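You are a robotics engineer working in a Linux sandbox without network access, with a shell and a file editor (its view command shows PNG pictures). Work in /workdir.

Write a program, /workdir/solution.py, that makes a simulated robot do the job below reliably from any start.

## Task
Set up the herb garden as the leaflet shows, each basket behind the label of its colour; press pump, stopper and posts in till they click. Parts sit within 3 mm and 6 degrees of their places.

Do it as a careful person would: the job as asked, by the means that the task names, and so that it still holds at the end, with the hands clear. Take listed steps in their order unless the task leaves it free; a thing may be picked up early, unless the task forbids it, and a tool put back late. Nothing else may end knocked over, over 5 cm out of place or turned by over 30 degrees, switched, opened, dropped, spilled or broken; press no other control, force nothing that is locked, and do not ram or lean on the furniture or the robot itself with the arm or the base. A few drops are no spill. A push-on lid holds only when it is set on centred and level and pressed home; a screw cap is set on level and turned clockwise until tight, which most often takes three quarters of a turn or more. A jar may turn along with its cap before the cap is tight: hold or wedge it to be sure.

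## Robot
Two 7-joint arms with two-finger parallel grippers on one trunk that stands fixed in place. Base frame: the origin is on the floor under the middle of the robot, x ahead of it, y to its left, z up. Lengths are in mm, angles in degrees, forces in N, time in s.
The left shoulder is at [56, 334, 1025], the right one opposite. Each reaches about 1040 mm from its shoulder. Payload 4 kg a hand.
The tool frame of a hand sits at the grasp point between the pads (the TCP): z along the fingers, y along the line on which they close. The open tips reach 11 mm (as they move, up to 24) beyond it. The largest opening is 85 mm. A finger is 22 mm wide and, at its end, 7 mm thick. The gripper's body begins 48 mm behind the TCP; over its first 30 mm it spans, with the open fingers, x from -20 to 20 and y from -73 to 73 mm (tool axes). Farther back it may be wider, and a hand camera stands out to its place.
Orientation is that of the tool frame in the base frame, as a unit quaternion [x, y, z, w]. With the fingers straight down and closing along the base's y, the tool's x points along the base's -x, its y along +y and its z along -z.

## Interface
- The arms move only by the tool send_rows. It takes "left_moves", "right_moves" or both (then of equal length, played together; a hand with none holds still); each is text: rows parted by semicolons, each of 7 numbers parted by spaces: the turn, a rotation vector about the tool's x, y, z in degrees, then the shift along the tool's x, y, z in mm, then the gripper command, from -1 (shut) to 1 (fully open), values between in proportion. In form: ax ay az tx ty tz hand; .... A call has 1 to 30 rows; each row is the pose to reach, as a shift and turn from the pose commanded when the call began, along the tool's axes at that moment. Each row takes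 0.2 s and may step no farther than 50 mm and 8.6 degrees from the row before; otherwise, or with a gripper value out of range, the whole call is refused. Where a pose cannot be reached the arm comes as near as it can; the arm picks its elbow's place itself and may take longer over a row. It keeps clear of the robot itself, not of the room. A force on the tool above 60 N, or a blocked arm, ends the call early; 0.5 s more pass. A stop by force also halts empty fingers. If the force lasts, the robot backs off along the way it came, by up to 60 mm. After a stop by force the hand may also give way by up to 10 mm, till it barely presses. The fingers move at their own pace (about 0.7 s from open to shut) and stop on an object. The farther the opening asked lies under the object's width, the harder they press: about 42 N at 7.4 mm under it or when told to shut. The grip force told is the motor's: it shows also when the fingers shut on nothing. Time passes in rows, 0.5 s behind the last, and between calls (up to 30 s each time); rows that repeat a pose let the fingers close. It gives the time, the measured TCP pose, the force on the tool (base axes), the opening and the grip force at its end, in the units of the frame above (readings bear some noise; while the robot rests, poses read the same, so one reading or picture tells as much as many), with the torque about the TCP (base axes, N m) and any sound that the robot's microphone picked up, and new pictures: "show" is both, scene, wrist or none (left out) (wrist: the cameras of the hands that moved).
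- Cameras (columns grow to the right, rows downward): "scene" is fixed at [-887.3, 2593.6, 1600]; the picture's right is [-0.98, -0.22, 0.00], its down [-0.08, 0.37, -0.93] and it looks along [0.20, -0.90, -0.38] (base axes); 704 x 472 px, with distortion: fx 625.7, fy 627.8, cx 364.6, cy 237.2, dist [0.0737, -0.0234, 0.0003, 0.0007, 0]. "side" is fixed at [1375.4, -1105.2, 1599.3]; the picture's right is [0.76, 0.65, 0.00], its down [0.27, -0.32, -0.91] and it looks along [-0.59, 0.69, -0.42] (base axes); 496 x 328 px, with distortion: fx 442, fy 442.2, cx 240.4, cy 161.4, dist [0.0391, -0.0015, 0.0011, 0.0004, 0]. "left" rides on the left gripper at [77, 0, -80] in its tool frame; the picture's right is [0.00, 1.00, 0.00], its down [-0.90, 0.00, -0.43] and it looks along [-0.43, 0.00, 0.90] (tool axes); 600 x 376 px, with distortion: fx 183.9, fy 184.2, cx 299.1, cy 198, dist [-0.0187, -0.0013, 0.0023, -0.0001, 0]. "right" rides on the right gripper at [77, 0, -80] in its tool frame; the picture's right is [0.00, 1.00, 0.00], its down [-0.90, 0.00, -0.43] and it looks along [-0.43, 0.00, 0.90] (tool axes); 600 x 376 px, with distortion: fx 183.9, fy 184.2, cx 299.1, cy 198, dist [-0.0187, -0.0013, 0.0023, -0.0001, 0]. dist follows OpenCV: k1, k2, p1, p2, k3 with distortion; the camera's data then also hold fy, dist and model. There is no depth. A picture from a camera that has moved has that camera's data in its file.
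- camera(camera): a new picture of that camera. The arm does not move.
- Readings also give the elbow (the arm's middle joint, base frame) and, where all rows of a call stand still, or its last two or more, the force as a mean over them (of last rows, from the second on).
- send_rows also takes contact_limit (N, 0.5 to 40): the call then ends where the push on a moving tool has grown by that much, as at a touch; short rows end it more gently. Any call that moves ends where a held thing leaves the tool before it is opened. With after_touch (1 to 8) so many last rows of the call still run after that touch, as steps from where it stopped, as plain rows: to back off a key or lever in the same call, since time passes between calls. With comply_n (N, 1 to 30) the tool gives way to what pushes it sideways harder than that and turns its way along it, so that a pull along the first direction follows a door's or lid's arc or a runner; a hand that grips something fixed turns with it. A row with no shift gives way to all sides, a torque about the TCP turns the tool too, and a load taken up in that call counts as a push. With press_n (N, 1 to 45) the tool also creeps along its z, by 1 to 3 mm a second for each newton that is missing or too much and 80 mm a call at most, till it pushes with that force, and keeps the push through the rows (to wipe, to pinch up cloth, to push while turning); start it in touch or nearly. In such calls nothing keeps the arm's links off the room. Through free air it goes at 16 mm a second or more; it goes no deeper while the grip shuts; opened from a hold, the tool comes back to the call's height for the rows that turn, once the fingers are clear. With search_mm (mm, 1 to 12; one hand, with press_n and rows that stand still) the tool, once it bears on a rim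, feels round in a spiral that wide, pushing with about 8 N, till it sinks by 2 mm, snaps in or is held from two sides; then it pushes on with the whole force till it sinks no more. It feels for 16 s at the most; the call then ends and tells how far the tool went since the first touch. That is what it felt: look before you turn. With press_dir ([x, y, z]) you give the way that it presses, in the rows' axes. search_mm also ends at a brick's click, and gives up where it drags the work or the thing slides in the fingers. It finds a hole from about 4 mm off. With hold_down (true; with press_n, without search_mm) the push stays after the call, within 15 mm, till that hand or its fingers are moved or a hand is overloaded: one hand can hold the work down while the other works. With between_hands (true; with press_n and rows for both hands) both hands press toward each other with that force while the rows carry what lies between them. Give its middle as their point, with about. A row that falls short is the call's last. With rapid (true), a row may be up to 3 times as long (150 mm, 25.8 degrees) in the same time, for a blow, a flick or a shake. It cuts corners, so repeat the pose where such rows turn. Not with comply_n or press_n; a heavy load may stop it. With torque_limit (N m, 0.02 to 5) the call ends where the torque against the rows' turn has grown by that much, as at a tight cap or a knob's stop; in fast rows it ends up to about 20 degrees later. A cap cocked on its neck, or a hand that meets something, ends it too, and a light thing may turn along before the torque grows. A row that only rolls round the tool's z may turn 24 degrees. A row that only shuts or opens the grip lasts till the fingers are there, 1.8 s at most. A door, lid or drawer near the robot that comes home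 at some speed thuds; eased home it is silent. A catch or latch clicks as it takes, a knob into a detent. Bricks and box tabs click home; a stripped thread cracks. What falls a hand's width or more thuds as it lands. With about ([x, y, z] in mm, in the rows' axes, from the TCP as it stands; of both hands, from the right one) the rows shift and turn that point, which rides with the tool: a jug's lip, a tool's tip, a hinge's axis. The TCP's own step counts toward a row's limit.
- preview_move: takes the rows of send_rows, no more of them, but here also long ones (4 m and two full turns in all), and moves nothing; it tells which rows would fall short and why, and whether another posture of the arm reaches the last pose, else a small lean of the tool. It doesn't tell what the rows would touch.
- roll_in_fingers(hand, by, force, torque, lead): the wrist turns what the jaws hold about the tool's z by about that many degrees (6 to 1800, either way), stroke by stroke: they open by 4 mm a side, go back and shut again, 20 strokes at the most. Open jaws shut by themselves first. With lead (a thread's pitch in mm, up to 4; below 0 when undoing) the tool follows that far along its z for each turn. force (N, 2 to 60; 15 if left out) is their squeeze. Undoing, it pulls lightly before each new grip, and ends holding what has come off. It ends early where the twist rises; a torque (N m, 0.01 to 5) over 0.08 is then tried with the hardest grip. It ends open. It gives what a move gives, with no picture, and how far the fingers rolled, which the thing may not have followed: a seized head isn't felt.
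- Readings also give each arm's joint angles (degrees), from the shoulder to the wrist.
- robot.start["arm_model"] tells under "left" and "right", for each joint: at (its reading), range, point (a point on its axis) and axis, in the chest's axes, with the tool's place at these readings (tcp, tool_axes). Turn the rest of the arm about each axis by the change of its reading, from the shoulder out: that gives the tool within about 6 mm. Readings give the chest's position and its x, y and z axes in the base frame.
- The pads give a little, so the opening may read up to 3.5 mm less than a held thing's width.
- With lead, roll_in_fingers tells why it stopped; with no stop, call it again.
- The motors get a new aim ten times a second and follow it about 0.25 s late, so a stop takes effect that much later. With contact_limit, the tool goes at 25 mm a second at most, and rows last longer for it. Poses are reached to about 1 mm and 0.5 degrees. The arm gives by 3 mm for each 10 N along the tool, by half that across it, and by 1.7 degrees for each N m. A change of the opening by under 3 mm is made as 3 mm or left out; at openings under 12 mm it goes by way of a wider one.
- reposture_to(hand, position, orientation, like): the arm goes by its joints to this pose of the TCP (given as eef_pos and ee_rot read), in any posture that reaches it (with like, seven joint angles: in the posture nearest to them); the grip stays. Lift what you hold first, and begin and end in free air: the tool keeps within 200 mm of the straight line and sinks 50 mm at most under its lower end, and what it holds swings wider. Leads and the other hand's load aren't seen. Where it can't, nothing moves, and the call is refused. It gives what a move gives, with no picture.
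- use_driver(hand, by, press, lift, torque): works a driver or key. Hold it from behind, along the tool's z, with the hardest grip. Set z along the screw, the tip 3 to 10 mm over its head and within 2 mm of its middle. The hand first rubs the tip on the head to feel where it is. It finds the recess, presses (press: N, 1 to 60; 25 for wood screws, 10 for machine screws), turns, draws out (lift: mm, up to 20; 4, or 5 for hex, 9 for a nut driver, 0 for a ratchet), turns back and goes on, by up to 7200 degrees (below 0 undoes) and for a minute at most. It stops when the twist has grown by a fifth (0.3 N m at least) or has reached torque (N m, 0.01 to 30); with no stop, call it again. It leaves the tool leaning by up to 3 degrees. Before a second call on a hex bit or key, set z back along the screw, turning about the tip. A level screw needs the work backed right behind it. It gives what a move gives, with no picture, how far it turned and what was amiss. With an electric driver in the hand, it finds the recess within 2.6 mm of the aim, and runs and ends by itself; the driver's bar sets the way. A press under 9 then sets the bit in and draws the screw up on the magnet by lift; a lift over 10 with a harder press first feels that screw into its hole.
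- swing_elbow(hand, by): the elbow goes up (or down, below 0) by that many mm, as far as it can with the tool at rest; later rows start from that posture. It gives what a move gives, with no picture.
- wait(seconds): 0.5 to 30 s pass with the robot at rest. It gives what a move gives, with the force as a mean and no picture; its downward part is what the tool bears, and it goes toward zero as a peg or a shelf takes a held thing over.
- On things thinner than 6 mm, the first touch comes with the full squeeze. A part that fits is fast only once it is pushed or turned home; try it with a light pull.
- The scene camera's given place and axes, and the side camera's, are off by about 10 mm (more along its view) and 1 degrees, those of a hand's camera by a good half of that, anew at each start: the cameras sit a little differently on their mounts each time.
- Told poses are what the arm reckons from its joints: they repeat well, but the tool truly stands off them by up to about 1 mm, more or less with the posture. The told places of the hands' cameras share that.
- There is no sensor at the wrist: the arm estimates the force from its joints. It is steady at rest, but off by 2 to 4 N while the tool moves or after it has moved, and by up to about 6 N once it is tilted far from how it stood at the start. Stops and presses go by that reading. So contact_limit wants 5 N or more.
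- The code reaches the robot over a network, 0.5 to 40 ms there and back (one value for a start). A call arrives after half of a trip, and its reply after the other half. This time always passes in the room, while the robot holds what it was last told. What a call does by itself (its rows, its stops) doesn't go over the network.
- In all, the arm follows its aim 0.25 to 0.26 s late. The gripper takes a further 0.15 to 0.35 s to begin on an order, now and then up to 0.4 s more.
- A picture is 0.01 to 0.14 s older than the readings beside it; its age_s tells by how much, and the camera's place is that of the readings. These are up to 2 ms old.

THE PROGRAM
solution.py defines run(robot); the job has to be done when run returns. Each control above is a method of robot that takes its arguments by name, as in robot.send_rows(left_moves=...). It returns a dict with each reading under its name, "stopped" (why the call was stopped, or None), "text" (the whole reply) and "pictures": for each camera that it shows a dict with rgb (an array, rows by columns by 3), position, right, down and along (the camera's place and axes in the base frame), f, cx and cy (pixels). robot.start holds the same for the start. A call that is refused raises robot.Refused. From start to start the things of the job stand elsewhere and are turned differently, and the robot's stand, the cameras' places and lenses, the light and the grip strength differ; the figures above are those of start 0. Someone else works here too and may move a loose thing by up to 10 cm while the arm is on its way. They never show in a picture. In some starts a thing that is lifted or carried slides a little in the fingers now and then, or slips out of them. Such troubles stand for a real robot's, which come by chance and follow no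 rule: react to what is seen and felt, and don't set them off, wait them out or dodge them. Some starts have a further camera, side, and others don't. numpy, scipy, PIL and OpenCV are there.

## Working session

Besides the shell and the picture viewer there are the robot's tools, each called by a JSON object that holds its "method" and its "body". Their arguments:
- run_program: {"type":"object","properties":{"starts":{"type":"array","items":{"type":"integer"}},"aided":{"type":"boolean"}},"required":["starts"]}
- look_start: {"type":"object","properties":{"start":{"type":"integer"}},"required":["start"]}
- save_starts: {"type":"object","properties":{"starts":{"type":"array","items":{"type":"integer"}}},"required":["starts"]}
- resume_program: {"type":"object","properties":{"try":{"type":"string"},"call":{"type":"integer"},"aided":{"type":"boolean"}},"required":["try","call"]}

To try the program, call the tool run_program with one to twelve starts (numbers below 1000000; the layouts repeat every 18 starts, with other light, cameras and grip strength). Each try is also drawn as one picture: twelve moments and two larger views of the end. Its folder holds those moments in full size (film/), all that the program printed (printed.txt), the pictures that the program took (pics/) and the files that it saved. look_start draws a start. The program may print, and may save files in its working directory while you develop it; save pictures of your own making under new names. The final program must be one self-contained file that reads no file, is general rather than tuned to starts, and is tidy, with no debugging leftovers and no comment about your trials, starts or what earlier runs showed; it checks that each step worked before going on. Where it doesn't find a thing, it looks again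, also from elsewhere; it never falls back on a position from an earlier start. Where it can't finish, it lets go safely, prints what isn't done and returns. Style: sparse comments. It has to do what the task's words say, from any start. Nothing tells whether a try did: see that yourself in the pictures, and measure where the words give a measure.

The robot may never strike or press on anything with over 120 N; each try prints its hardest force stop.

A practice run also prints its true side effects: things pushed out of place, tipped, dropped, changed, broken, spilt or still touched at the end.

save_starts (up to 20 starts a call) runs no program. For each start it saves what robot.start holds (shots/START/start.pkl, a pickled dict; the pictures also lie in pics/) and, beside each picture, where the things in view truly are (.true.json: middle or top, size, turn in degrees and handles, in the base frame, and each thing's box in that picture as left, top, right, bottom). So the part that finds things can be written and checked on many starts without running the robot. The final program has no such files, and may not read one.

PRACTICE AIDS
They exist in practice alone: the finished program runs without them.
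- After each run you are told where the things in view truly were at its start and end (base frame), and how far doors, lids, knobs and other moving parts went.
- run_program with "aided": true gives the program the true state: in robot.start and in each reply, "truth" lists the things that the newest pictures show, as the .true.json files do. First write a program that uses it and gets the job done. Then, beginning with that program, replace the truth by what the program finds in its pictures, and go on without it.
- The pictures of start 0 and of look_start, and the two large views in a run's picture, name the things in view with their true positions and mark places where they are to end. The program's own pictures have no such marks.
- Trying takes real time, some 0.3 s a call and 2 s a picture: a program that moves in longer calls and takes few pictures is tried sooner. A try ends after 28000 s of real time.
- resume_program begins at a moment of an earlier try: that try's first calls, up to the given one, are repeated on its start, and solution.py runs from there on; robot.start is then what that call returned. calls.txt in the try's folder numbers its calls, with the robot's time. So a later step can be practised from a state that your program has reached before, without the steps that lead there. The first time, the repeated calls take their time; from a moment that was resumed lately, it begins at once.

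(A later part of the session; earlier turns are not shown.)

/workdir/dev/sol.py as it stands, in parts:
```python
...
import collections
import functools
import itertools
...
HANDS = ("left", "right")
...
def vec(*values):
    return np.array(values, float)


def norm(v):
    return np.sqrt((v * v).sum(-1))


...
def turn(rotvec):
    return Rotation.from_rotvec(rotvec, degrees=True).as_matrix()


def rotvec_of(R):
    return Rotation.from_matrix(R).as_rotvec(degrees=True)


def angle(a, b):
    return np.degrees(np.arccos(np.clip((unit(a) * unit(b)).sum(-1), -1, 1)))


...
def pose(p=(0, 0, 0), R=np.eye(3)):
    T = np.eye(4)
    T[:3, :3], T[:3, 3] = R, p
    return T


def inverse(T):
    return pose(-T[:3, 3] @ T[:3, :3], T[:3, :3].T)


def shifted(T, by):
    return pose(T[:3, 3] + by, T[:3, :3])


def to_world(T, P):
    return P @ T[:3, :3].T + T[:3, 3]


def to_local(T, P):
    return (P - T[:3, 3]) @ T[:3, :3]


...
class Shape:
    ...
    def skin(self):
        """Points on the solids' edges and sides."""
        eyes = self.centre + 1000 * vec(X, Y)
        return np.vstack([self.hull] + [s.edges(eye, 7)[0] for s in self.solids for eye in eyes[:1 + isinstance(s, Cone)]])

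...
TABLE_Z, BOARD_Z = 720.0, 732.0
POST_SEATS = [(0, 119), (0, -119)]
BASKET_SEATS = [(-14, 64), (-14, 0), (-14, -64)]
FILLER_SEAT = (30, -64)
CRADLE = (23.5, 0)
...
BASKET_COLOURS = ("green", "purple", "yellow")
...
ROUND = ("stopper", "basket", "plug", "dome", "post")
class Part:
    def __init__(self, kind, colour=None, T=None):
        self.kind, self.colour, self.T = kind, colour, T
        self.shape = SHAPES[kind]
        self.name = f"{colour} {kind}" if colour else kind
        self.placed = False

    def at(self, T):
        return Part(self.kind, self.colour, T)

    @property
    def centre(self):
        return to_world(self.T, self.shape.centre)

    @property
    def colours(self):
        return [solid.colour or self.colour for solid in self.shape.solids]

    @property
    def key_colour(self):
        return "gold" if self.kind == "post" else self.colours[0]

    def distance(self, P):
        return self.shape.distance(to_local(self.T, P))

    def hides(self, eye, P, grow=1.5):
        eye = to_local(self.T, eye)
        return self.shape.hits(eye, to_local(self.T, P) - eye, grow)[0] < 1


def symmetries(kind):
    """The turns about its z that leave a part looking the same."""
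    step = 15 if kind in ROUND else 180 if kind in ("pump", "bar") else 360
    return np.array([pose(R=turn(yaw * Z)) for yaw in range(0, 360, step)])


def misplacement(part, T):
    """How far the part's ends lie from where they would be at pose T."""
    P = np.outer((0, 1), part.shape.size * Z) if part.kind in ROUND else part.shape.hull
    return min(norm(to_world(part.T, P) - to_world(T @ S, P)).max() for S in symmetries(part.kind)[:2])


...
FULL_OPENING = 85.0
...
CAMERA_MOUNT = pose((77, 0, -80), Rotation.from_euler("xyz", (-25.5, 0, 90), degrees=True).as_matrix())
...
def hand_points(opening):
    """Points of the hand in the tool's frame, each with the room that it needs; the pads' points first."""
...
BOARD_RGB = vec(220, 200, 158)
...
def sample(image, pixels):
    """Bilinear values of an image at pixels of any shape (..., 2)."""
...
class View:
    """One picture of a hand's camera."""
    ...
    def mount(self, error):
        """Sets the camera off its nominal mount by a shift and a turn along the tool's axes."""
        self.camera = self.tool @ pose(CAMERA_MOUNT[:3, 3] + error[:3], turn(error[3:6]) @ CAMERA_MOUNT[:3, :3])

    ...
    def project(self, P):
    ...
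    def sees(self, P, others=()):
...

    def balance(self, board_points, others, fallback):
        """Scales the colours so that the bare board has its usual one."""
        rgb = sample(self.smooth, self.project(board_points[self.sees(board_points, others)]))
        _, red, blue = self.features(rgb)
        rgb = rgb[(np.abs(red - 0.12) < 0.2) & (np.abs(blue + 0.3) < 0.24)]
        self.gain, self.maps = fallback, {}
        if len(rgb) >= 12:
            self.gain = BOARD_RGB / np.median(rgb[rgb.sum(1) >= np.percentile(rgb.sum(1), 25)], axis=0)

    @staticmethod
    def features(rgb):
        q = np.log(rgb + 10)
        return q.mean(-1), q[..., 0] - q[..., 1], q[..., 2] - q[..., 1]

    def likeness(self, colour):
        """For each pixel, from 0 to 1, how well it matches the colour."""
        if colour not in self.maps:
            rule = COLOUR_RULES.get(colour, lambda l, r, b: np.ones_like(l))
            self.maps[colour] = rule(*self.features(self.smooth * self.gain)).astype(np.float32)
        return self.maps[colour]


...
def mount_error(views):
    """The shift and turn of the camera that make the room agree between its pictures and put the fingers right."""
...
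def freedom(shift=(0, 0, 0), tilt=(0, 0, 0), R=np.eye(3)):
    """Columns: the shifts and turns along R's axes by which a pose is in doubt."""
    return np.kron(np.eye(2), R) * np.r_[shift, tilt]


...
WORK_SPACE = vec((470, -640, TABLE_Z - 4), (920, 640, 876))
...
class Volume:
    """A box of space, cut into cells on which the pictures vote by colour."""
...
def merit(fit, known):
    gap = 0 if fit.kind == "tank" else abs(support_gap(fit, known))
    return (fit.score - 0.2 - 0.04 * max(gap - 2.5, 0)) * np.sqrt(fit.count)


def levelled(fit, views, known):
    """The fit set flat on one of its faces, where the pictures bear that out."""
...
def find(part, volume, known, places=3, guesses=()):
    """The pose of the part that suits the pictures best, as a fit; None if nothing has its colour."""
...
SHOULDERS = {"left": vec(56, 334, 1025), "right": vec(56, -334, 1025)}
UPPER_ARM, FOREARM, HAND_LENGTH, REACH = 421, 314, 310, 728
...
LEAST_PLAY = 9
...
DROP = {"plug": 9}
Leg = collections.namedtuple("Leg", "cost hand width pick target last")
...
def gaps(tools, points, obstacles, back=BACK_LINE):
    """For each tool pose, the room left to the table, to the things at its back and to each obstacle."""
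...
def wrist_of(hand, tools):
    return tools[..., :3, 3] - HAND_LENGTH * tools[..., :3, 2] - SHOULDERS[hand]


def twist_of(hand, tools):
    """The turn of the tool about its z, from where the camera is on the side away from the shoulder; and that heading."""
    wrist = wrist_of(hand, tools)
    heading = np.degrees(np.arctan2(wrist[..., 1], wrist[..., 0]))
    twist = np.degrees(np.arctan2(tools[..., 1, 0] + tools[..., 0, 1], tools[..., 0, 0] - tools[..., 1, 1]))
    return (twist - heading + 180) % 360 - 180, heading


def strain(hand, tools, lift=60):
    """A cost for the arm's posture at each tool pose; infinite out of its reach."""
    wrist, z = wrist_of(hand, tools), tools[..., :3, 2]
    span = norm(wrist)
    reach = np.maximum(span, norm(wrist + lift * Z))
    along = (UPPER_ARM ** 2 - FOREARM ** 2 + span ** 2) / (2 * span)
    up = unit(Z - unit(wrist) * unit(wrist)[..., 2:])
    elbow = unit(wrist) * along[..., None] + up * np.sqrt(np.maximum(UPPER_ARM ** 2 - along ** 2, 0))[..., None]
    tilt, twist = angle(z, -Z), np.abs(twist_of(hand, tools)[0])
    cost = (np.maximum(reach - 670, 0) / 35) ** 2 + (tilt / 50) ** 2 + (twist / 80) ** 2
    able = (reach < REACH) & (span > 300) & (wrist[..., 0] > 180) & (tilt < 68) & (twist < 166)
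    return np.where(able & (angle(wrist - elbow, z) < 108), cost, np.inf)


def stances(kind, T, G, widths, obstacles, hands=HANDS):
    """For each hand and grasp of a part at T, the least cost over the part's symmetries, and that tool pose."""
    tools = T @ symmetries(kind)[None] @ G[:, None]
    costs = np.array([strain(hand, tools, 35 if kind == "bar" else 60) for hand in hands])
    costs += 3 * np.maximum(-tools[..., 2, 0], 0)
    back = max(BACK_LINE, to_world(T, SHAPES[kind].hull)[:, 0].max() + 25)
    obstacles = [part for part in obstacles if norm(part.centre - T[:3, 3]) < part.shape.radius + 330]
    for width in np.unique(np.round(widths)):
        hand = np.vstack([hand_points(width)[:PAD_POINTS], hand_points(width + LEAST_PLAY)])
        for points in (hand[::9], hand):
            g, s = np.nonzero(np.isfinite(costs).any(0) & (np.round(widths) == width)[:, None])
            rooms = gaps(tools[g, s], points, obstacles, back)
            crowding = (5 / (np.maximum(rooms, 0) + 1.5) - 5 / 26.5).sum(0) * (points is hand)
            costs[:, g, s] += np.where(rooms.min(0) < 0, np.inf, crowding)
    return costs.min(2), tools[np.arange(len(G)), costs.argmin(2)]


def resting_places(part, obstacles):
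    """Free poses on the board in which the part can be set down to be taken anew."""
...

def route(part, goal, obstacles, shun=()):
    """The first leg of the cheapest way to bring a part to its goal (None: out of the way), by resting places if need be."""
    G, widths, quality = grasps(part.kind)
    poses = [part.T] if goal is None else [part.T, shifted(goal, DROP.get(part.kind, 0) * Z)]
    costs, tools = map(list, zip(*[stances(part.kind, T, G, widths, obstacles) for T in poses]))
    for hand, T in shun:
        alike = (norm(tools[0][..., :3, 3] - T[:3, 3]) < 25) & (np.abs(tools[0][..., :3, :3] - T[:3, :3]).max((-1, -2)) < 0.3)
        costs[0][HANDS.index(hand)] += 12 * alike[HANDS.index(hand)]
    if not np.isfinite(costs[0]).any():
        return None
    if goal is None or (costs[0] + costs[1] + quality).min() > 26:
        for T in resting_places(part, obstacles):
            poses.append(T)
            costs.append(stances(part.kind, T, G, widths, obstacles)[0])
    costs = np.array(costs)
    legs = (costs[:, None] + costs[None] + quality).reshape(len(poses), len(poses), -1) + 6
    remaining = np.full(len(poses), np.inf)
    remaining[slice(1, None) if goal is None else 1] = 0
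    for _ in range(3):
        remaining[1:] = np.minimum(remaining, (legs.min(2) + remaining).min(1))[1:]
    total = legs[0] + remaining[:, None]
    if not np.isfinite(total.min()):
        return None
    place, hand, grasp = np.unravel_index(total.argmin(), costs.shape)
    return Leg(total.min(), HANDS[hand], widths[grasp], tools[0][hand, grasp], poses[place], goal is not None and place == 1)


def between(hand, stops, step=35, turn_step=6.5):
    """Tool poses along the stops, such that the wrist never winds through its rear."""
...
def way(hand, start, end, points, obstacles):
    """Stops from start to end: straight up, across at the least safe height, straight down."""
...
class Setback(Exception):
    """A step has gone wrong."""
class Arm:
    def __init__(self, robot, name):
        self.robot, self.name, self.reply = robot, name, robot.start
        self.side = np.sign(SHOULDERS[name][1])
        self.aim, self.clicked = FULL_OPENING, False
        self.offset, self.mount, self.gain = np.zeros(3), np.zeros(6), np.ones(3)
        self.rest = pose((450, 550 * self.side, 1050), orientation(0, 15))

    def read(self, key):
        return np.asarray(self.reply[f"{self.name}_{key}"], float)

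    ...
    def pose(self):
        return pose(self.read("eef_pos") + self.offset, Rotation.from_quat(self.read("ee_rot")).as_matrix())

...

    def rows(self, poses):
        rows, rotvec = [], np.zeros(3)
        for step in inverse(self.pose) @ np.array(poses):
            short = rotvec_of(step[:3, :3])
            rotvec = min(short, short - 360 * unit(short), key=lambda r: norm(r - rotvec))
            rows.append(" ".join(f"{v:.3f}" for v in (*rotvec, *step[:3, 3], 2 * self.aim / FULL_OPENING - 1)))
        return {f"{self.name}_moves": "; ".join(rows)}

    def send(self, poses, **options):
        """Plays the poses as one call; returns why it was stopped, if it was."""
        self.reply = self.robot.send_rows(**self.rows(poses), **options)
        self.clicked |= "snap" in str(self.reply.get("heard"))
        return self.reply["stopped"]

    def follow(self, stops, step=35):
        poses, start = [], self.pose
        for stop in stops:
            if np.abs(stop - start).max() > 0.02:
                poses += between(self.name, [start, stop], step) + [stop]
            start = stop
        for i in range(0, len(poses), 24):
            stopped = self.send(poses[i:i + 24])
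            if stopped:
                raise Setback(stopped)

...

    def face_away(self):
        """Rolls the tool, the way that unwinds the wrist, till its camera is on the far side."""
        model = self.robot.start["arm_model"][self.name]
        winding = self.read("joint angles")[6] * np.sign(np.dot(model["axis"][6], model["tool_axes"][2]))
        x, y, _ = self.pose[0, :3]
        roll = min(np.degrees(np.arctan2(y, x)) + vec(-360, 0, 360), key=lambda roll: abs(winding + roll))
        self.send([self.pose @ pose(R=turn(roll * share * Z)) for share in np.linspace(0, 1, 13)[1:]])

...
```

```bash
cd /workdir/dev && python - <<'EOF'
s=open('src/70_arm.py').read()
a=s.index('    def follow(');b=s.index('    def face_away(')
s=s[:a]+'''    def path(self, stops, step=35):
        poses, start = [], self.pose
        for stop in stops:
            if np.abs(stop - start).max() > 0.02:
                poses += between(self.name, [start, stop], step) + [stop]
            start = stop
        return poses

    def follow(self, stops, step=35):
        poses = self.path(stops, step)
        for i in range(0, len(poses), 24):
            rows = poses[i:i + 24]
            stopped = self.send(rows)
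            if stopped:
                raise Setback(stopped)
            miss = inverse(rows[-1]) @ self.pose
            if norm(miss[:3, 3]) > 12 or norm(rotvec_of(miss[:3, :3])) > 2:
                raise Setback(f"the {self.name} arm fell short")

    def trim(self, T, within=0.5):
        """Small moves till the tool is at T."""
        for _ in range(3):
            if norm(self.pose[:3, 3] - T[:3, 3]) > within or norm(rotvec_of(T[:3, :3] @ self.pose[:3, :3].T)) > 0.3:
                self.follow([T], 15)

    def able(self, stops):
        poses = self.path(stops)
        poses = poses[::-(len(poses) // 30 + 1)][::-1]
        return not poses or "fall short" not in self.robot.preview_move(**self.rows(poses))["text"]

    def unwind(self, T, elbow):
        """Goes to T by the joints, into a posture with the elbow swung out by that many degrees."""
        twist, heading = twist_of(self.name, T)
        swivel = -elbow * self.side
        like = [-heading + 0.7 * swivel, 40, swivel, 90, -swivel, 60, float(np.clip(-twist, -150, 150))]
        self.reply = self.robot.reposture_to(hand=self.name, position=(T[:3, 3] - self.offset).tolist(), like=like,
                                             orientation=Rotation.from_matrix(T[:3, :3]).as_quat().tolist())
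        if self.reply["stopped"]:
            raise Setback(self.reply["stopped"])

    def grip(self, opening):
        self.aim = float(np.clip(opening, 0, FULL_OPENING))
        self.send([self.pose])

    def feel_down(self, T, limit=7):
        """Goes down to T till the tool meets something; returns the height that is left."""
        self.unloaded = self.read("wrist_force")
        for _ in range(3):
            stopped = self.send(between(self.name, [self.pose, T], 5), contact_limit=limit)
            if not stopped or self.load[2] > 0.5 * limit or not self.holding == self.meant_to_hold:
                break
        return self.pose[2, 3] - T[2, 3]

    @property
    def load(self):
        return self.read("wrist_force") - self.unloaded

    def bear(self, force):
        """Bends the arm's spring so that the tool presses straight down with this force."""
        excess, z = self.load - force * Z, self.pose[:3, 2]
        excess[:2] *= 0.5 * (norm(excess[:2]) > 3)
        step = 0.45 * (excess + 0.75 * z * (z @ excess))
        return self.send([shifted(self.pose, step * share) for share in (0.25, 0.5, 0.75, 1, 1)])

'''+s[b:]
s=s.replace(" or not self.holding == self.meant_to_hold"," or self.empty")
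s=s.replace('''    def rows(self, poses):''','''    @property
    def empty(self):
        return self.opening < self.aim + 0.7

    def rows(self, poses):''')
s=s.replace(''' or self.load[2] > 0.5 * limit or self.empty:''',''' or self.load[2] > 0.5 * limit:''')
s=s.replace("self.offset, self.mount, self.gain = np.zeros(3), np.zeros(6), np.ones(3)","self.offset, self.mount, self.gain, self.unloaded = np.zeros(3), np.zeros(6), np.ones(3), np.zeros(3)")
open('src/70_arm.py','w').write(s)

s=open('src/40_view.py').read()
a=s.index('    def balance(');b=s.index('    @staticmethod')
s=s[:a]+s[b:]
s+='''

def board_gain(views):
    """The factors that give the board its usual colour in these pictures."""
    P = vec(*itertools.product(range(540, 800, 13), range(-290, 300, 20), [BOARD_Z]))
    rgb = np.vstack([sample(view.smooth, view.project(P[view.sees(P)])) for view in views])
    _, red, blue = View.features(rgb)
    rgb = rgb[(np.abs(red - 0.12) < 0.2) & (np.abs(blue + 0.3) < 0.24)]
    if len(rgb) < 50:
        return np.ones(3)
    return BOARD_RGB / np.median(rgb[rgb.sum(1) >= np.percentile(rgb.sum(1), 25)], axis=0)
'''
open('src/40_view.py','w').write(s)
s=open('dv.py').read()
a=s.index('def balance(');b=s.index('SURV=')
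s=s[:a]+'''def balance(V,S=None):
    for h in HANDS:
        W=[v for v in V if v.hand==h]
        if W:
            g=board_gain(W)
            for v in W: v.gain=g;v.maps={}
'''+s[b:]
open('dv.py','w').write(s)

s=open('src/20_parts.py').read()
s=s.replace("        self.placed = False\n","        self.placed, self.base, self.on_base, self.views = False, None, None, []\n")
open('src/20_parts.py','w').write(s)

s=open('src/60_plan.py').read()
s=s.replace("cost = (np.maximum(reach - 670, 0) / 35) ** 2 + (tilt","cost = (np.maximum(reach - 670, 0) / 35) ** 2 + (np.maximum(450 - span, 0) / 50) ** 2 + (tilt")
s+='''

def vantages(hand, part, obstacles, count):
    """Tool poses from which the camera sees the part from close by and from different sides."""
    wrist = part.centre - SHOULDERS[hand]
    heading = np.degrees(np.arctan2(wrist[1], wrist[0]))
    tools = []
    for tilt, bearing, aside, height in itertools.product((20, 35, 50), range(0, 360, 30), (50, 100, 150), (180, 230, 290)):
        R = orientation(heading, tilt)
        tools.append(pose(part.centre + turn(bearing * Z) @ (aside, 0, height) - R @ CAMERA_MOUNT[:3, 3], R))
    tools = np.array(tools)
    eyes = (tools @ CAMERA_MOUNT)[:, :3, 3]
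    sight = np.einsum("nij,ni->nj", (tools @ CAMERA_MOUNT)[:, :3, :3], part.centre - eyes)
    right, down = sight[:, :2].T / sight[:, 2]
    cost = 0.4 * strain(hand, tools, 0) + norm(sight) / 60 + 8 * np.maximum(down, 0) + 4 * np.maximum(np.abs(right) - 0.7, 0)
    cost += 6 * np.maximum(-down - 0.6, 0) + 99 * (gaps(tools, hand_points(FULL_OPENING), [part, *obstacles]).min(0) < 20)
    P = to_world(part.T, part.shape.skin[::len(part.shape.skin) // 30 + 1])
    hidden = np.any([other.hides(eyes[:, None], P[None] + 2 * Z, 0) for other in obstacles], axis=0)
    cost += 8 * hidden.mean(1)
    chosen = []
    for _ in range(count):
        chosen.append(cost.argmin())
        cost = cost + 0.25 * np.maximum(55 - angle(eyes - part.centre, eyes[chosen[-1]] - part.centre), 0)
    return tools[chosen]
'''
open('src/60_plan.py','w').write(s)
EOF
cat > src/80_job.py <<'EOF'


# ---------------------------------------------------------------- the job

# The left camera's places for looking over the table, with the tool's yaw and tilt; mirrored for the right one.
SURVEY = [((520, 450, 1060), 0, 32), ((520, 270, 1060), 0, 32), ((520, 90, 1060), 0, 32), ((540, -60, 1060), 0, 32),
          ((700, 30, 1060), 30, 30), ((640, 200, 1060), -20, 5), ((720, 330, 1060), -50, 25), ((600, 420, 1040), -70, 45)]
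BOARD_FROM_TANK = pose((-84, 0, -12))
CLICKING = ("pump", "stopper", "post")
# How far under its width a part is gripped; plugs and domes take only a light grip.
SQUEEZE = {"basket": 4.5, "plug": 3, "dome": 2.6}
# Heights over its seat from which a part is looked at, and at which it begins to enter.
HOVER = {"pump": 72, "deck": 28, "stopper": 25, "basket": 50, "plug": 50, "dome": 28, "post": 32, "bar": 32}
ENTRY = {"pump": 4, "deck": 7, "stopper": 6, "basket": 36, "plug": 36, "dome": 10, "post": 18, "bar": 17}
NUDGES = [(0, 0), (1, 0), (-1, 0), (0, 1), (0, -1), (1, 1), (-1, -1), (1, -1), (-1, 1)]
FOUND, ATTEMPTS = 0.33, 10

Step = collections.namedtuple("Step", "kind colour base seat")


class Job:
    def __init__(self, robot):
        self.robot = robot
        self.arms = {hand: Arm(robot, hand) for hand in HANDS}
        self.tank, self.board, self.deck = Part("tank"), Part("board"), Part("deck")
        self.baskets = [Part("basket", colour) for colour in BASKET_COLOURS]
        self.parts = [self.tank, self.board, self.deck, Part("bar"), *self.baskets, Part("pump"), Part("stopper")]
        self.parts += [Part(kind) for kind in 3 * ["plug"] + 3 * ["dome"] + 2 * ["post"]]
        self.held = self.grasp = None
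        self.surveys, self.shunned = 0, []

    def others(self, *but):
        return [part for part in self.parts if part.T is not None and part is not self.held and part not in but]

    def steps(self):
        tank, deck = self.tank, self.deck
        steps = [Step("pump", None, tank, pose((*CRADLE, 6))), Step("deck", None, tank, pose(58 * Z)),
                 Step("stopper", None, deck, pose((*FILLER_SEAT, 5)))]
        steps += [Step("basket", colour, deck, pose((*at, -25))) for colour, at in zip(self.labels(), BASKET_SEATS)]
        steps += [Step(kind, None, basket, pose(z * Z)) for kind, z in (("plug", 4), ("dome", 39)) for basket in self.baskets]
        steps += [Step("post", None, tank, pose((*at, 47))) for at in POST_SEATS]
        return steps + [Step("bar", None, tank, pose(168 * Z))]

    def labels(self):
        """The colours of the deck's labels, from left to right."""
        votes = np.zeros((3, 3))
        for view, (i, (_, y)) in itertools.product(self.deck.views, enumerate(BASKET_SEATS)):
            P = to_world(self.deck.T, vec(*itertools.product((-47, -44, -41), y + np.arange(-18, 19, 3), [11])))
            pixels = view.project(P[view.sees(P, self.others(self.deck))])
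            votes[i] += [sample(view.likeness(colour), pixels).sum() for colour in BASKET_COLOURS]
        return [BASKET_COLOURS[k] for k in max(itertools.permutations(range(3)), key=lambda order: votes[range(3), order].sum())]

    # ---- moving

    def points(self, arm):
        """The hand and what it holds, as points in the tool's frame."""
        points = [hand_points(round(opening)) for opening in (arm.opening, max(arm.aim, arm.opening))]
        if self.held:
            points[1] = np.pad(to_local(self.grasp, self.held.shape.skin), ((0, 0), (0, 1)))
        return np.vstack(points)

    def stops(self, arm, start, end):
        stops = way(arm.name, start, end, self.points(arm), self.others())
        if stops is None:
            raise Setback("there is no clear way")
        return stops[1:]

    def travel(self, arm, end, then=()):
        """Goes to end in a posture that also reaches the poses that are to follow."""
        for elbow in (50, 0, -50, None):
            stops = self.stops(arm, arm.pose, end)
            if arm.able([*stops, *then]):
                return arm.follow(stops, 30 if self.held else 42)
            if elbow is not None:
                aloft = vec(540, np.clip(arm.pose[1, 3], *sorted(arm.side * vec(150, 400))), 1080)
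                arm.follow(self.stops(arm, arm.pose, pose(aloft, arm.pose[:3, :3])))
                with contextlib.suppress(self.robot.Refused):
                    arm.unwind(pose(aloft, end[:3, :3]), elbow)
        raise Setback(f"the {arm.name} arm cannot get there")

    def park(self, *arms):
        for arm in arms:
            if norm(arm.pose[:3, 3] - arm.rest[:3, 3]) > 20:
                self.travel(arm, arm.rest)

    def use(self, hand):
        self.park(*(arm for arm in self.arms.values() if arm.name != hand))
        return self.arms[hand]

    # ---- looking

    def look(self, arm, tools):
        views = []
        for T in tools:
            arm.aim = FULL_OPENING
            self.travel(arm, T)
            views.append(arm.view())
        return views

    def look_at(self, arm, part):
        tools = vantages(arm.name, part, self.others(part), 2)
        return self.look(arm, sorted(tools, key=lambda T: norm(T[:3, 3] - arm.pose[:3, 3])))

    def settle(self, part, T):
        """Notes a part's pose, and that of all that sits on it."""
        part.T = T
        if part is self.tank:
            self.board.T = T @ BOARD_FROM_TANK
        for child in self.parts:
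            if child.placed and child.base is part:
                self.settle(child, T @ child.on_base)

    def survey(self):
        """Looks over the whole table, each time from somewhat elsewhere, and finds what is not where it was."""
        shift = vec(30, 35, 15) * (0, 1, -1)[self.surveys % 3] * (1, 1, 0) + 15 * Z * bool(self.surveys)
        views = []
        for hand in HANDS:
            arm, own, offsets = self.use(hand), [], []
            for eye, yaw, tilt in SURVEY:
                R = orientation(yaw * arm.side, tilt)
                own += self.look(arm, [pose((eye + shift) * (1, arm.side, 1) - R @ CAMERA_MOUNT[:3, 3], R)])
                offsets.append(own[-1].tool[:3, 3] - arm.read("eef_pos"))
            if not self.surveys:
                arm.mount, arm.gain, arm.offset = mount_error(own), board_gain(own), np.median(offsets, axis=0)
            for view in own:
                view.mount(arm.mount)
                view.gain = arm.gain
            views += own
        self.surveys += 1
        self.take_stock(views)

    def take_stock(self, views):
        lost = []
        for part in self.parts:
            if part.T is None:
                lost.append(part)
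            elif part is not self.board:
                fit = refine(part, views, self.others(part), freedom((3, 3, 3), (3, 3, 3)))
                if fit.count > 150 and fit.score < (0.6 * FOUND if part.placed else 1.2 * FOUND):
                    lost.append(part)
                elif not part.placed:
                    self.settle(part, levelled(fit, views, self.others(part)).T)
                    part.views = views
        volume = Volume(views, *WORK_SPACE) if lost else None
        for i, part in enumerate(lost):
            if part is not self.board:
                known = self.others(*(other for other in lost[i:] if other is not self.board or part is self.tank))
                fit = find(part, volume, known, guesses=[] if part.T is None else [part.T])
                if not fit or fit.score < FOUND or merit(fit, known) < 1:
                    part.T, part.placed = None, False
                elif not part.placed or misplacement(part, fit.T) > 5:
                    part.placed, part.views = False, views
                    self.settle(part, fit.T)
        if self.tank.T is None:
            raise Setback("the tank is not to be seen")

    def inspect(self, arm, part):
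        """Fits a loose part to two close pictures."""
        views, others = self.look_at(arm, part), self.others(part)
        fit = refine(part, views, others, freedom((4, 4, 3), (6, 6, 6)), (5, 2.5, 1.3, 0.7))
        if fit.score < FOUND:
            raise Setback(f"the {part.name} is not where it was")
        if part.kind in ("plug", "dome", "pump"):
            older = sorted(part.views, key=lambda view: norm(view.eye - part.centre))[:4] if misplacement(part, fit.T) < 5 else []
            best = find(part, Volume(views + older, fit.centre - 50, fit.centre + 50), others, 1, [fit.T]) or fit
            if angle(best.T[:3, 2], fit.T[:3, 2]) > 30:
                fit = refine(best, views, others, freedom((3, 3, 3), (3, 3, 3)))
        part.T, part.views = levelled(fit, views, others).T, views

    def refit(self, base, views, hiding=()):
        """Fits the tank, and what lies between it and this base, to close pictures."""
        if base is not self.tank:
            self.refit(base.base, views, hiding)
        doubt = freedom((3, 3, 1.5), (0.1, 0.1, 1)) if base is self.tank else freedom((1, 1, 0.5), (0.1, 0.1, 0.5))
        fit = refine(base, views, [*self.others(base), *hiding], doubt, (4, 2, 1, 0.7)[2 * (base is not self.tank):])
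        if fit.score > 0.25:
            self.settle(base, fit.T)
        elif fit.count > 60 and base is self.tank:
            raise Setback("the tank is not where it was")

    def in_hand(self, view):
        """The held part as the picture shows it: it may have slid or turned between the pads."""
        part, R = self.held.at(view.tool @ inverse(self.grasp)), view.tool[:3, :3]
        firm = refine(part, [view], [], freedom((1, 0.3, 1), (0.4, 1.2, 0.4), R), (1.3, 0.7))
        starts = [part.at(view.tool @ pose(-drop * R[2], turn(pitch * Y)) @ inverse(self.grasp))
                  for drop in (0, 5) for pitch in (0, -8, 8)]
        slid = max((refine(start, [view], [], freedom((3, 0.3, 3), (0.4, 5, 0.4), R)) for start in starts), key=lambda fit: fit.score)
        if slid.score > max(firm.score + 0.1, 1.2 * FOUND):
            return slid
        return firm if firm.score > 0.25 else part

    # ---- handling

    def pick(self, arm, part, leg):
        grasp, others = inverse(part.T) @ leg.pick, self.others(part)
        openings = np.round(leg.width) + vec(LEAST_PLAY, 14, 20)
        rooms = [gaps(leg.pick[None], hand_points(opening), others, np.inf).min() for opening in openings]
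        arm.aim = max(opening for opening, room in zip(openings, rooms) if room >= min(rooms[0] - 0.3, 3))
        target = self.stance(arm, part, leg.target, grasp, leg.width)
        above = shifted(leg.pick, 45 * Z)
        self.travel(arm, above, [leg.pick, above, shifted(target, 35 * Z), target])
        fit = refine(part, [arm.view()], others, freedom((1, 1, 0.3), (0.3, 0.3, 1)))
        if fit.count > 15 and fit.score < 0.17:
            raise Setback(f"the {part.name} has gone")
        tool = (fit.T if fit.score > FOUND else part.T) @ grasp
        arm.trim(shifted(tool, 35 * Z), 1)
        if arm.feel_down(tool) > 3:
            raise Setback(f"the fingers met something on their way to the {part.name}")
        arm.trim(tool, 0.9)
        shift = to_local(tool, arm.pose[:3, 3]) * (1, 0, 1)
        arm.grip(leg.width - SQUEEZE.get(part.kind, 10))
        if arm.empty or abs(arm.opening - leg.width) > 4:
            raise Setback(f"the fingers missed the {part.name}")
        self.held, self.grasp, part.views = part, grasp @ pose(shift), []

    def stance(self, arm, part, T, grasp, width):
        """The best tool pose for having the part at T in this grasp."""
        costs, tools = stances(part.kind, T, grasp[None], vec(width), self.others(part), [arm.name], slack=2.5)
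        if np.isinf(costs[0, 0]):
            raise Setback(f"the {part.name} cannot be set down as it is held")
        return tools[0, 0]

    def aim_over(self, arm, leg, step):
        """Brings the held part over its place and returns the tool pose that sets it there."""
        part, lift = self.held, (HOVER[self.held.kind] if leg.last else 25) * Z

        def tool():
            T = step.base.T @ shifted(step.seat, DROP.get(part.kind, 0) * Z) if leg.last else leg.target
            return self.stance(arm, part, T, self.grasp, leg.width)

        T = tool()
        self.travel(arm, shifted(T, lift), [T])
        for _ in range(3):
            view = arm.view()
            seen = self.in_hand(view)
            self.grasp = inverse(seen.T) @ view.tool
            if leg.last:
                self.refit(step.base, [view], [seen])
            before, T = T, self.nearest(tool(), T)
            if norm(T[:3, 3] - before[:3, 3]) < 3.5 and angle(T[:3, 2], before[:3, 2]) < 3:
                break
            arm.follow([shifted(T, lift)], 15)
        return T

    def nearest(self, T, to):
        """Of the tool poses that put the held part where T does, the one most like another."""
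        spins = np.arange(-180, 180, 1.0 if self.held.kind in ROUND else 360 / len(symmetries(self.held.kind)))
        tools = [T @ inverse(self.grasp) @ pose(R=turn(spin * Z)) @ self.grasp for spin in [0, *spins[len(spins) == 1:]]]
        return max(tools, key=lambda tool: np.trace(tool[:3, :3].T @ to[:3, :3]))

    def lower(self, arm, T, entry):
        """Lowers the held part to T; where it stands on a rim, tries a little to each side."""
        beyond = 0.5 if self.held.kind in ("plug", "dome") else 3
        for nudge in NUDGES if entry else NUDGES[:1]:
            aim = shifted(T, 1.3 * vec(*nudge, 0))
            if any(nudge):
                arm.follow([shifted(arm.pose, 8 * Z)], 15)
            arm.trim(shifted(aim, (entry + 4) * Z))
            left = arm.feel_down(shifted(aim, -beyond * Z)) - beyond
            if arm.empty:
                raise Setback(f"the {self.held.name} slipped out")
            if left < max(2.6, 0.3 * entry) or arm.clicked:
                break

    def press(self, arm):
        for force in (14, 22, 30, 37, 43, 48, 51):
            if arm.clicked or arm.empty or arm.bear(force):
                break

    def release(self, arm):
        part, self.held = self.held, None
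        for _ in range(4):
            if arm.load[2] > 7:
                arm.bear(4)
        part.T = arm.pose @ inverse(self.grasp)
        arm.grip(arm.opening + LEAST_PLAY + 1)
        arm.follow([shifted(arm.pose, 45 * Z)], 15)

    def put(self, arm, leg, step):
        part, arm.clicked = self.held, False
        for _ in range(3):
            T = self.aim_over(arm, leg, step)
            self.lower(arm, T, ENTRY[part.kind] if leg.last else 0)
            if not leg.last or part.kind not in CLICKING:
                break
            self.press(arm)
            if arm.clicked:
                break
            arm.bear(4)
            arm.follow([shifted(T, 25 * Z)], 15)
        clicked = arm.clicked
        self.release(arm)
        part.T = T @ inverse(self.grasp)
        return clicked

    def confirm(self, arm, part, step, clicked=False):
        """Looks whether the part sits in its place, and notes where it is."""
        part.T = step.base.T @ step.seat
        views = self.look_at(arm, part)
        self.refit(step.base, views)
        goal = step.base.T @ step.seat
        fit = refine(part.at(goal), views, self.others(part), freedom((2, 2, 1.5), (2.5, 2.5, 2.5)))
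        sits = fit.score > 0.28 and norm(fit.centre - part.at(goal).centre) < 2.7 and misplacement(fit, goal) < 5
        if clicked or (sits and part.kind not in CLICKING):
            T = shifted(goal, (fit.centre - part.at(goal).centre) * (1, 1, 0) * sits) if part.kind in ROUND or not sits else fit.T
            part.placed, part.base, part.on_base, part.T = True, step.base, inverse(step.base.T) @ T, T
        elif fit.score > FOUND:
            part.T = fit.T
        else:
            raise Setback(f"the {part.name} is not in its place")

    def advance(self, step):
        """Moves a part for this step once; True when it is in its place."""
        goal = step.base.T @ step.seat
        loose = [part for part in self.others() if (part.kind, part.colour) == step[:2] and not part.placed]
        if not loose:
            raise Setback(f"no {step.kind} is to be seen")
        for part in loose:
            if misplacement(part, goal) < 5 and part.kind not in CLICKING:
                self.confirm(self.use(HANDS[int(goal[1, 3] < 0)]), part, step)
                if part.placed:
                    return True
        plans = [(route(part, goal, self.others(part), self.shunned, direct=True), part) for part in loose]
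        if not any(leg for leg, _ in plans):
            plans = [(route(part, goal, self.others(part), self.shunned), part) for part in loose]
        if not any(leg for leg, _ in plans):
            raise Setback(f"no {step.kind} can be reached")
        leg, part = min((plan for plan in plans if plan[0]), key=lambda plan: plan[0].cost)
        self.inspect(self.use(leg.hand), part)
        leg = route(part, goal, self.others(part), self.shunned, hand=leg.hand)
        if not leg:
            return False
        arm = self.use(leg.hand)
        self.shunned.append((leg.hand, leg.pick))
        self.pick(arm, part, leg)
        self.shunned.clear()
        clicked = self.put(arm, leg, step)
        if leg.last:
            self.confirm(arm, part, step, clicked)
        return part.placed

    def recover(self):
        """Sets down what is held and lifts the hands clear."""
        for arm in self.arms.values():
            if self.held and not arm.empty and arm.aim < FULL_OPENING:
                with contextlib.suppress(Setback, self.robot.Refused):
                    self.set_aside(arm)
                    continue
                arm.feel_down(shifted(arm.pose, -min(arm.pose[2, 3] - BOARD_Z, 145) * Z))
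            if arm.aim < FULL_OPENING:
                arm.grip(arm.opening + LEAST_PLAY)
            if arm.pose[2, 3] < 900:
                arm.send(between(arm.name, [arm.pose, shifted(arm.pose, 60 * Z)], 15))
        if self.held:
            self.held.T, self.held = None, None

    def set_aside(self, arm):
        part, width = self.held, arm.opening
        part.T = arm.pose @ inverse(self.grasp)
        places = resting_places(part, self.others())
        costs = [stances(part.kind, T, self.grasp[None], vec(width), self.others(), [arm.name], slack=2.5)[0][0, 0] for T in places]
        if not np.isfinite(costs).any():
            raise Setback("there is no room")
        self.put(arm, Leg(0, arm.name, width, None, places[np.argmin(costs)], False), None)

    def work(self):
        """Does the steps in order; returns those that are left."""
        for arm in self.arms.values():
            arm.face_away()
            arm.follow([arm.rest])
            arm.unwind(arm.rest, 50)
        self.survey()
        steps = self.steps()
        while steps:
            for _ in range(ATTEMPTS):
                try:
                    if self.advance(steps[0]):
                        break
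                except (Setback, self.robot.Refused) as trouble:
                    print(f"{steps[0].kind}: {trouble}")
                    self.recover()
                    self.survey()
            else:
                break
            steps.pop(0)
        return steps


def run(robot):
    job = Job(robot)
    left = job.work()
    job.park(*job.arms.values())
    print("Not done: " + ", ".join(step.kind for step in left) if left else "The herb garden is set up.")
EOF
python - <<'EOF'
s=open('src/10_geometry.py').read().replace('import functools','import contextlib\nimport functools');open('src/10_geometry.py','w').write(s)
s=open('src/60_plan.py').read()
s=s.replace("def stances(kind, T, G, widths, obstacles, hands=HANDS):","def stances(kind, T, G, widths, obstacles, hands=HANDS, slack=0):")
s=s.replace("np.where(rooms.min(0) < 0, np.inf, crowding)","np.where(rooms.min(0) < -slack, np.inf, crowding)")
s=s.replace("costs = np.array([strain(hand, tools, 35 if kind == \"bar\" else 60) for hand in hands])","costs = np.array([strain(hand, tools, 35 if kind == \"bar\" else 60, slack) for hand in hands])")
s=s.replace("def strain(hand, tools, lift=60):","def strain(hand, tools, lift, slack=0):").replace("able = (reach < REACH) & (span > 300) & (wrist[..., 0] > 180) & (tilt < 68) & (twist < 166)","able = (reach < REACH + 2 * slack) & (span > 300) & (wrist[..., 0] > 180) & (tilt < 68 + 3 * slack) & (twist < 166 + slack)")
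s=s.replace("def route(part, goal, obstacles, shun=()):","def route(part, goal, obstacles, shun=(), direct=False, hand=None):")
s=s.replace('''    for hand, T in shun:
        alike = (norm(tools[0][..., :3, 3] - T[:3, 3]) < 25) & (np.abs(tools[0][..., :3, :3] - T[:3, :3]).max((-1, -2)) < 0.3)
        costs[0][HANDS.index(hand)] += 12 * alike[HANDS.index(hand)]
''','''    for i, name in enumerate(HANDS):
        costs[0][i] += 4 * (hand not in (name, None))
        for T in (T for shunned, T in shun if shunned == name):
            costs[0][i] += 5 * (np.abs(tools[0][i] - T) / (0.3, 0.3, 0.3, 25) < 1).all((1, 2))
''')
s=s.replace('''    if goal is None or (costs[0] + costs[1] + quality).min() > 26:
''','''    if goal is None or (costs[0] + costs[1] + quality).min() > 26:
        if direct:
            return None
''')
open('src/60_plan.py','w').write(s)
EOF
cat > hooks.py <<'EOF'
import pickle, time, traceback
np.set_printoptions(suppress=True, precision=1, linewidth=250)
KIND={'garden tank':'tank','water pump':'pump','grow deck':'deck','filler stopper':'stopper','basil basket':'basket','thyme basket':'basket','dill basket':'basket','peat plug':'plug','clear dome':'dome','lamp post':'post','light bar':'bar','garden board':'board'}
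DBG=dict(calls=0,pics=[],truth=[],t0=time.time(),job=None)
def log(*a): print('[%d p%d %ds]'%(DBG['calls'],len(DBG['pics']),time.time()-DBG['t0']),*a,flush=True)
def terr(part):
    c=[t for t in DBG['truth'] if KIND.get(t['name'])==part.kind]
    if not c or part.T is None: return ''
    t=min(c,key=lambda t:norm(part.centre-t['centre']))
    return 'err%s tilt %.0f/%d'%(part.centre-t['centre'],angle(part.T[:3,2],Z),t['tilt'])+('' if part.kind in ROUND else ' yaw %.1f/%d'%(np.degrees(np.arctan2(-part.T[0,1],part.T[1,1]))-90,t['yaw']))
class Spy:
    def __init__(s,r): s.r=r;s.start=r.start;s.Refused=r.Refused
    def __getattr__(s,n):
        def call(**k):
            DBG['calls']+=1
            try: rep=getattr(s.r,n)(**k)
            except s.Refused as e: log('REFUSED',n,e);raise
            if n=='camera':
                DBG['truth']=rep.get('truth') or [];DBG['last']=dict(rep['pictures'][k['camera']],hand=k['camera'],truth=DBG['truth'],call=DBG['calls'])
            elif n=='preview_move':
                if 'short' in rep['text']: log('   preview',rep['text'][-170:])
            elif n=='reposture_to': log('   reposture',k['hand'],np.round(k['like']),'->',np.round(rep[k['hand']+'_joint angles']),rep['stopped'] or '')
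            elif (rep.get('stopped') and 'contact_limit' not in k) or rep.get('heard'): log('   stop',rep.get('stopped'),'heard',rep.get('heard'))
            return rep
        return call
def wrap(cls,name,after):
    f=getattr(cls,name)
    def g(*a,**k):
        r=f(*a,**k);after(r,*a);return r
    setattr(cls,name,g)
_refine=refine
def refine(*a,**k):
    r=_refine(*a,**k);DBG.setdefault('fits',[]).append(r);del DBG['fits'][:-12];return r
def sc(n=1): return ' '.join('%s %.2f/%d'%(f.kind,f.score,f.count) for f in DBG['fits'][-n:])
def onview(v,arm):
    j=DBG['job'];c=DBG['last'];c['jpg']=cv2.imencode('.png',c.pop('rgb'))[1]
    c.update(width=v.opening,mount=arm.mount,gain=arm.gain,tag=traceback.extract_stack()[-3].name,parts=[(p.kind,p.colour,p.T) for p in j.others()],held=j.held and (j.held.kind,j.held.colour,j.grasp))
    DBG['pics'].append(c)
def dsc(h,T): return 'tilt%d tw%d d%d'%(angle(T[:3,2],-Z)*np.sign(T[2,0]+.01),twist_of(h,T)[0],norm(wrist_of(h,T)))
def rel(p): return to_local(p.base.T,p.T[:3,3]) if p.placed else 'NOT PLACED'
wrap(Arm,'view',onview)
wrap(Arm,'feel_down',lambda r,a,T,*_:log('   down left %.1f xy'%r,(a.pose[:3,3]-T[:3,3])[:2],'load',a.load,'w %.1f'%a.opening,(a.reply['stopped'] or '')[:25]))
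wrap(Arm,'bear',lambda r,a,f:log('   bear',f,a.load,a.pose[:3,3],'w %.1f'%a.opening,r or ''))
wrap(Job,'take_stock',lambda r,j,v:log('stock',[p.name+' '+(terr(p) if p.T is not None else 'LOST') for p in j.parts if p.T is None],{h:(a.mount,a.gain) for h,a in j.arms.items()} if j.surveys==1 else ''))
wrap(Job,'inspect',lambda r,j,a,p:log('INSPECT',p.name,a.name,p.centre,terr(p),sc()))
wrap(Job,'pick',lambda r,j,a,p,l:log('  picked c%.0f'%l.cost,dsc(a.name,l.pick),'last' if l.last else 'STAGE','w %.1f/%.1f f %.1f'%(a.opening,l.width,a.read('grip_force')),np.round(a.read('joint angles')).astype(int),sc()))
def onhand(r,j,v):
    d=inverse(v.tool)@r.T;e=inverse(j.grasp);F=DBG['fits']
    log('  inhand',to_world(d,r.shape.centre)-to_world(e,r.shape.centre),rotvec_of(d[:3,:3]@e[:3,:3].T),'%.2f/%d slid %.2f'%(F[-7].score,F[-7].count,max(f.score for f in F[-6:])),terr(r))
wrap(Job,'in_hand',onhand)
wrap(Job,'aim_over',lambda r,j,a,l,s:log('  over',dsc(a.name,r),np.round(a.read('joint angles')).astype(int),*((sc(1+(s.base.kind!='tank')+(s.base.kind=='basket')),terr(s.base)) if l.last else ())))
def onconf(r,j,a,p,s,*_):
    f=DBG['fits'][-1];g=s.base.T@s.seat
    log('  CONFIRM',p.name,p.placed,f.centre-p.at(g).centre,'mis %.1f'%misplacement(f,g),sc(),terr(f))
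wrap(Job,'confirm',onconf)
_init=Job.__init__
def _i(j,r): _init(j,r);DBG['job']=j
Job.__init__=_i
_run=run
def run(robot):
    try: _run(Spy(robot))
    finally:
        pickle.dump(DBG['pics'],open('pics.pkl','wb'));log('end cpu %.0f'%time.process_time())
EOF
python build.py hooks.py && python -m pyflakes sol.py; wc -l src/*
```

```text
  198 src/10_geometry.py
   87 src/20_parts.py
   56 src/30_hand.py
  150 src/40_view.py
   71 src/45_calibrate.py
   94 src/50_fit.py
  156 src/55_find.py
  222 src/60_plan.py
  122 src/70_arm.py
  393 src/80_job.py
 1549 total
python3.13: No module named pyflakes
```

{"method": "run_program", "body": {"starts": [0], "aided": true}}

```text
start 0: the program ran to its end; ended at 1882 s after 1714 calls; force stops 0; side effects: hg sponge0 broken; hg sponge1 broken; picture: runs/017_start0/film.png
truly, at the start (base frame, mm): grow deck middle [740.0, 415.0, 746.0], turned -90.0 degrees; basil basket middle [775.0, -112.0, 756.0], turned 5.0 degrees; peat plug middle [675.0, -82.0, 755.0], turned -13.0 degrees; clear dome middle [531.0, 56.0, 747.0], turned -124.0 degrees; thyme basket middle [765.0, -197.0, 756.0], turned -90.0 degrees; peat plug middle [850.0, -84.0, 743.0], turned -42.0 degrees; clear dome middle [640.0, -253.0, 747.0], turned -7.0 degrees; dill basket middle [765.0, -53.0, 756.0], turned -90.0 degrees; peat plug middle [685.0, -190.0, 755.0], turned -90.0 degrees; clear dome middle [639.0, -321.0, 735.0], turned 75.0 degrees; light bar middle [537.0, 251.0, 740.0], turned -81.0 degrees; water pump middle [639.0, 253.0, 745.0], turned 113.0 degrees; filler stopper middle [656.0, 460.0, 743.0], turned 152.0 degrees; lamp post middle [760.0, -263.0, 801.0], turned -90.0 degrees; lamp post middle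 [685.0, -263.0, 801.0], turned -90.0 degrees; garden board middle [670.0, 135.0, 735.0], turned -90.0 degrees
truly, at the end (base frame, mm): grow deck middle [745.0, 136.0, 804.0], turned -90.0 degrees; basil basket middle [732.0, 199.0, 789.0], turned 22.0 degrees; peat plug middle [676.0, -83.0, 755.0], turned -13.0 degrees; clear dome middle [531.0, 56.0, 747.0], turned -124.0 degrees; thyme basket middle [731.0, 137.0, 789.0], turned -30.0 degrees; peat plug middle [731.0, 136.0, 792.0], turned -29.0 degrees; clear dome middle [640.0, -253.0, 747.0], turned -7.0 degrees; dill basket middle [731.0, 73.0, 789.0], turned -90.0 degrees; peat plug middle [732.0, 200.0, 792.0], turned -68.0 degrees; clear dome middle [639.0, -321.0, 735.0], turned 75.0 degrees; light bar middle [537.0, 251.0, 740.0], turned -81.0 degrees; water pump middle [769.0, 136.0, 756.0], turned 90.0 degrees; filler stopper middle [774.0, 72.0, 807.0], turned 121.0 degrees; lamp post middle [760.0, -263.0, 801.0], turned -90.0 degrees; lamp post middle [685.0, -263.0, 801.0], turned -90.0 degrees
0.2] tilt 3/0
[1031 p244 1482s] INSPECT plug left [675.7 -80.2 753. ] err[-0.3  1.8 -2. ] tilt 0/0 plug 0.58/88
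[1036 p245 1490s]    down left -1.0 xy [ 0.1 -0.7] load [ 0.9  0.4 -0.6] w 44.4 
plug: the fingers missed the plug
[1092 p261 1547s] stock [] 
[1098 p263 1560s] INSPECT plug right [675.4 -80.5 755.8] err[-0.6  1.5  0.8] tilt 0/0 plug 0.51/128
[1105 p264 1569s]    down left 0.0 xy [-0.4  0.1] load [1.2 0.2 2.4] w 44.4 
plug: the fingers missed the plug
[1163 p280 1630s] stock [] 
[1171 p282 1648s] INSPECT plug left [676.  -79.8 752.8] err[ 0.   2.2 -2.2] tilt 0/0 plug 0.57/88
[1178 p283 1658s]    down left 0.6 xy [0.1 0.3] load [-0.6 -1.1  0.5] w 44.4 
plug: the fingers missed the plug
[1232 p299 1715s] stock [] 
[1238 p301 1728s] INSPECT plug right [675.  -80.4 757.6] err[-1.   1.6  2.6] tilt 2/0 plug 0.43/144
[1244 p302 1738s]    down left 0.4 xy [-0.  -0.3] load [-0.1 -0.1 -0.5] w 44.4 
plug: the fingers missed the plug
[1299 p318 1795s] stock [] 
[1307 p320 1812s] INSPECT plug left [675.4 -81.1 753.5] err[-0.6  0.9 -1.5] tilt 5/0 plug 0.51/94
[1314 p321 1821s]    down left -0.3 xy [-0.4  0.3] load [ 0.9 -1.7  1.3] w 44.4 
plug: the fingers missed the plug
[1367 p337 1877s] stock [] 
[1373 p339 1890s] INSPECT plug right [675.6 -80.6 756. ] err[-0.4  1.4  1. ] tilt 0/0 plug 0.44/132
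[1380 p340 1900s]    down left 0.2 xy [ 0.6 -0.3] load [-1.2  0.3 -1. ] w 44.0 
plug: the fingers missed the plug
[1437 p356 1960s] stock [] 
[1445 p358 1979s] INSPECT plug left [676.2 -79.9 752.7] err[ 0.2  2.1 -2.3] tilt 0/0 plug 0.55/88
[1451 p359 1989s]    down left 0.3 xy [ 0.1 -0.2] load [0.3 0.7 0.6] w 44.0 
plug: the fingers missed the plug
[1504 p375 2050s] stock [] 
[1512 p377 2069s] INSPECT plug left [676.2 -80.2 753.2] err[ 0.2  2.8 -1.8] tilt 0/0 plug 0.58/89
[1518 p378 2083s]    down left -0.9 xy [-0.2 -0.3] load [-0.6 -0.1 -1.4] w 43.6 
plug: the fingers missed the plug
[1573 p394 2145s] stock [] 
[1579 p396 2159s] INSPECT plug right [675.5 -80.5 756.7] err[-0.5  2.5  1.7] tilt 2/0 plug 0.43/136
[1586 p397 2170s]    down left 0.3 xy [ 1.  -0.2] load [-0.9 -2.3  0.9] w 44.4 
plug: the fingers missed the plug
[1644 p413 2235s] stock [] 
[1650 p415 2249s] INSPECT plug right [675.3 -80.6 756.9] err[-0.7  2.4  1.9] tilt 2/0 plug 0.42/140
[1657 p416 2261s]    down left -0.3 xy [ 0.4 -0.4] load [-0.4  2.4 -0.3] w 44.4 
plug: the fingers missed the plug
[1712 p432 2320s] stock [] 
Not done: plug, dome, dome, dome, post, post, bar
[1714 p432 2327s] end cpu 253
```

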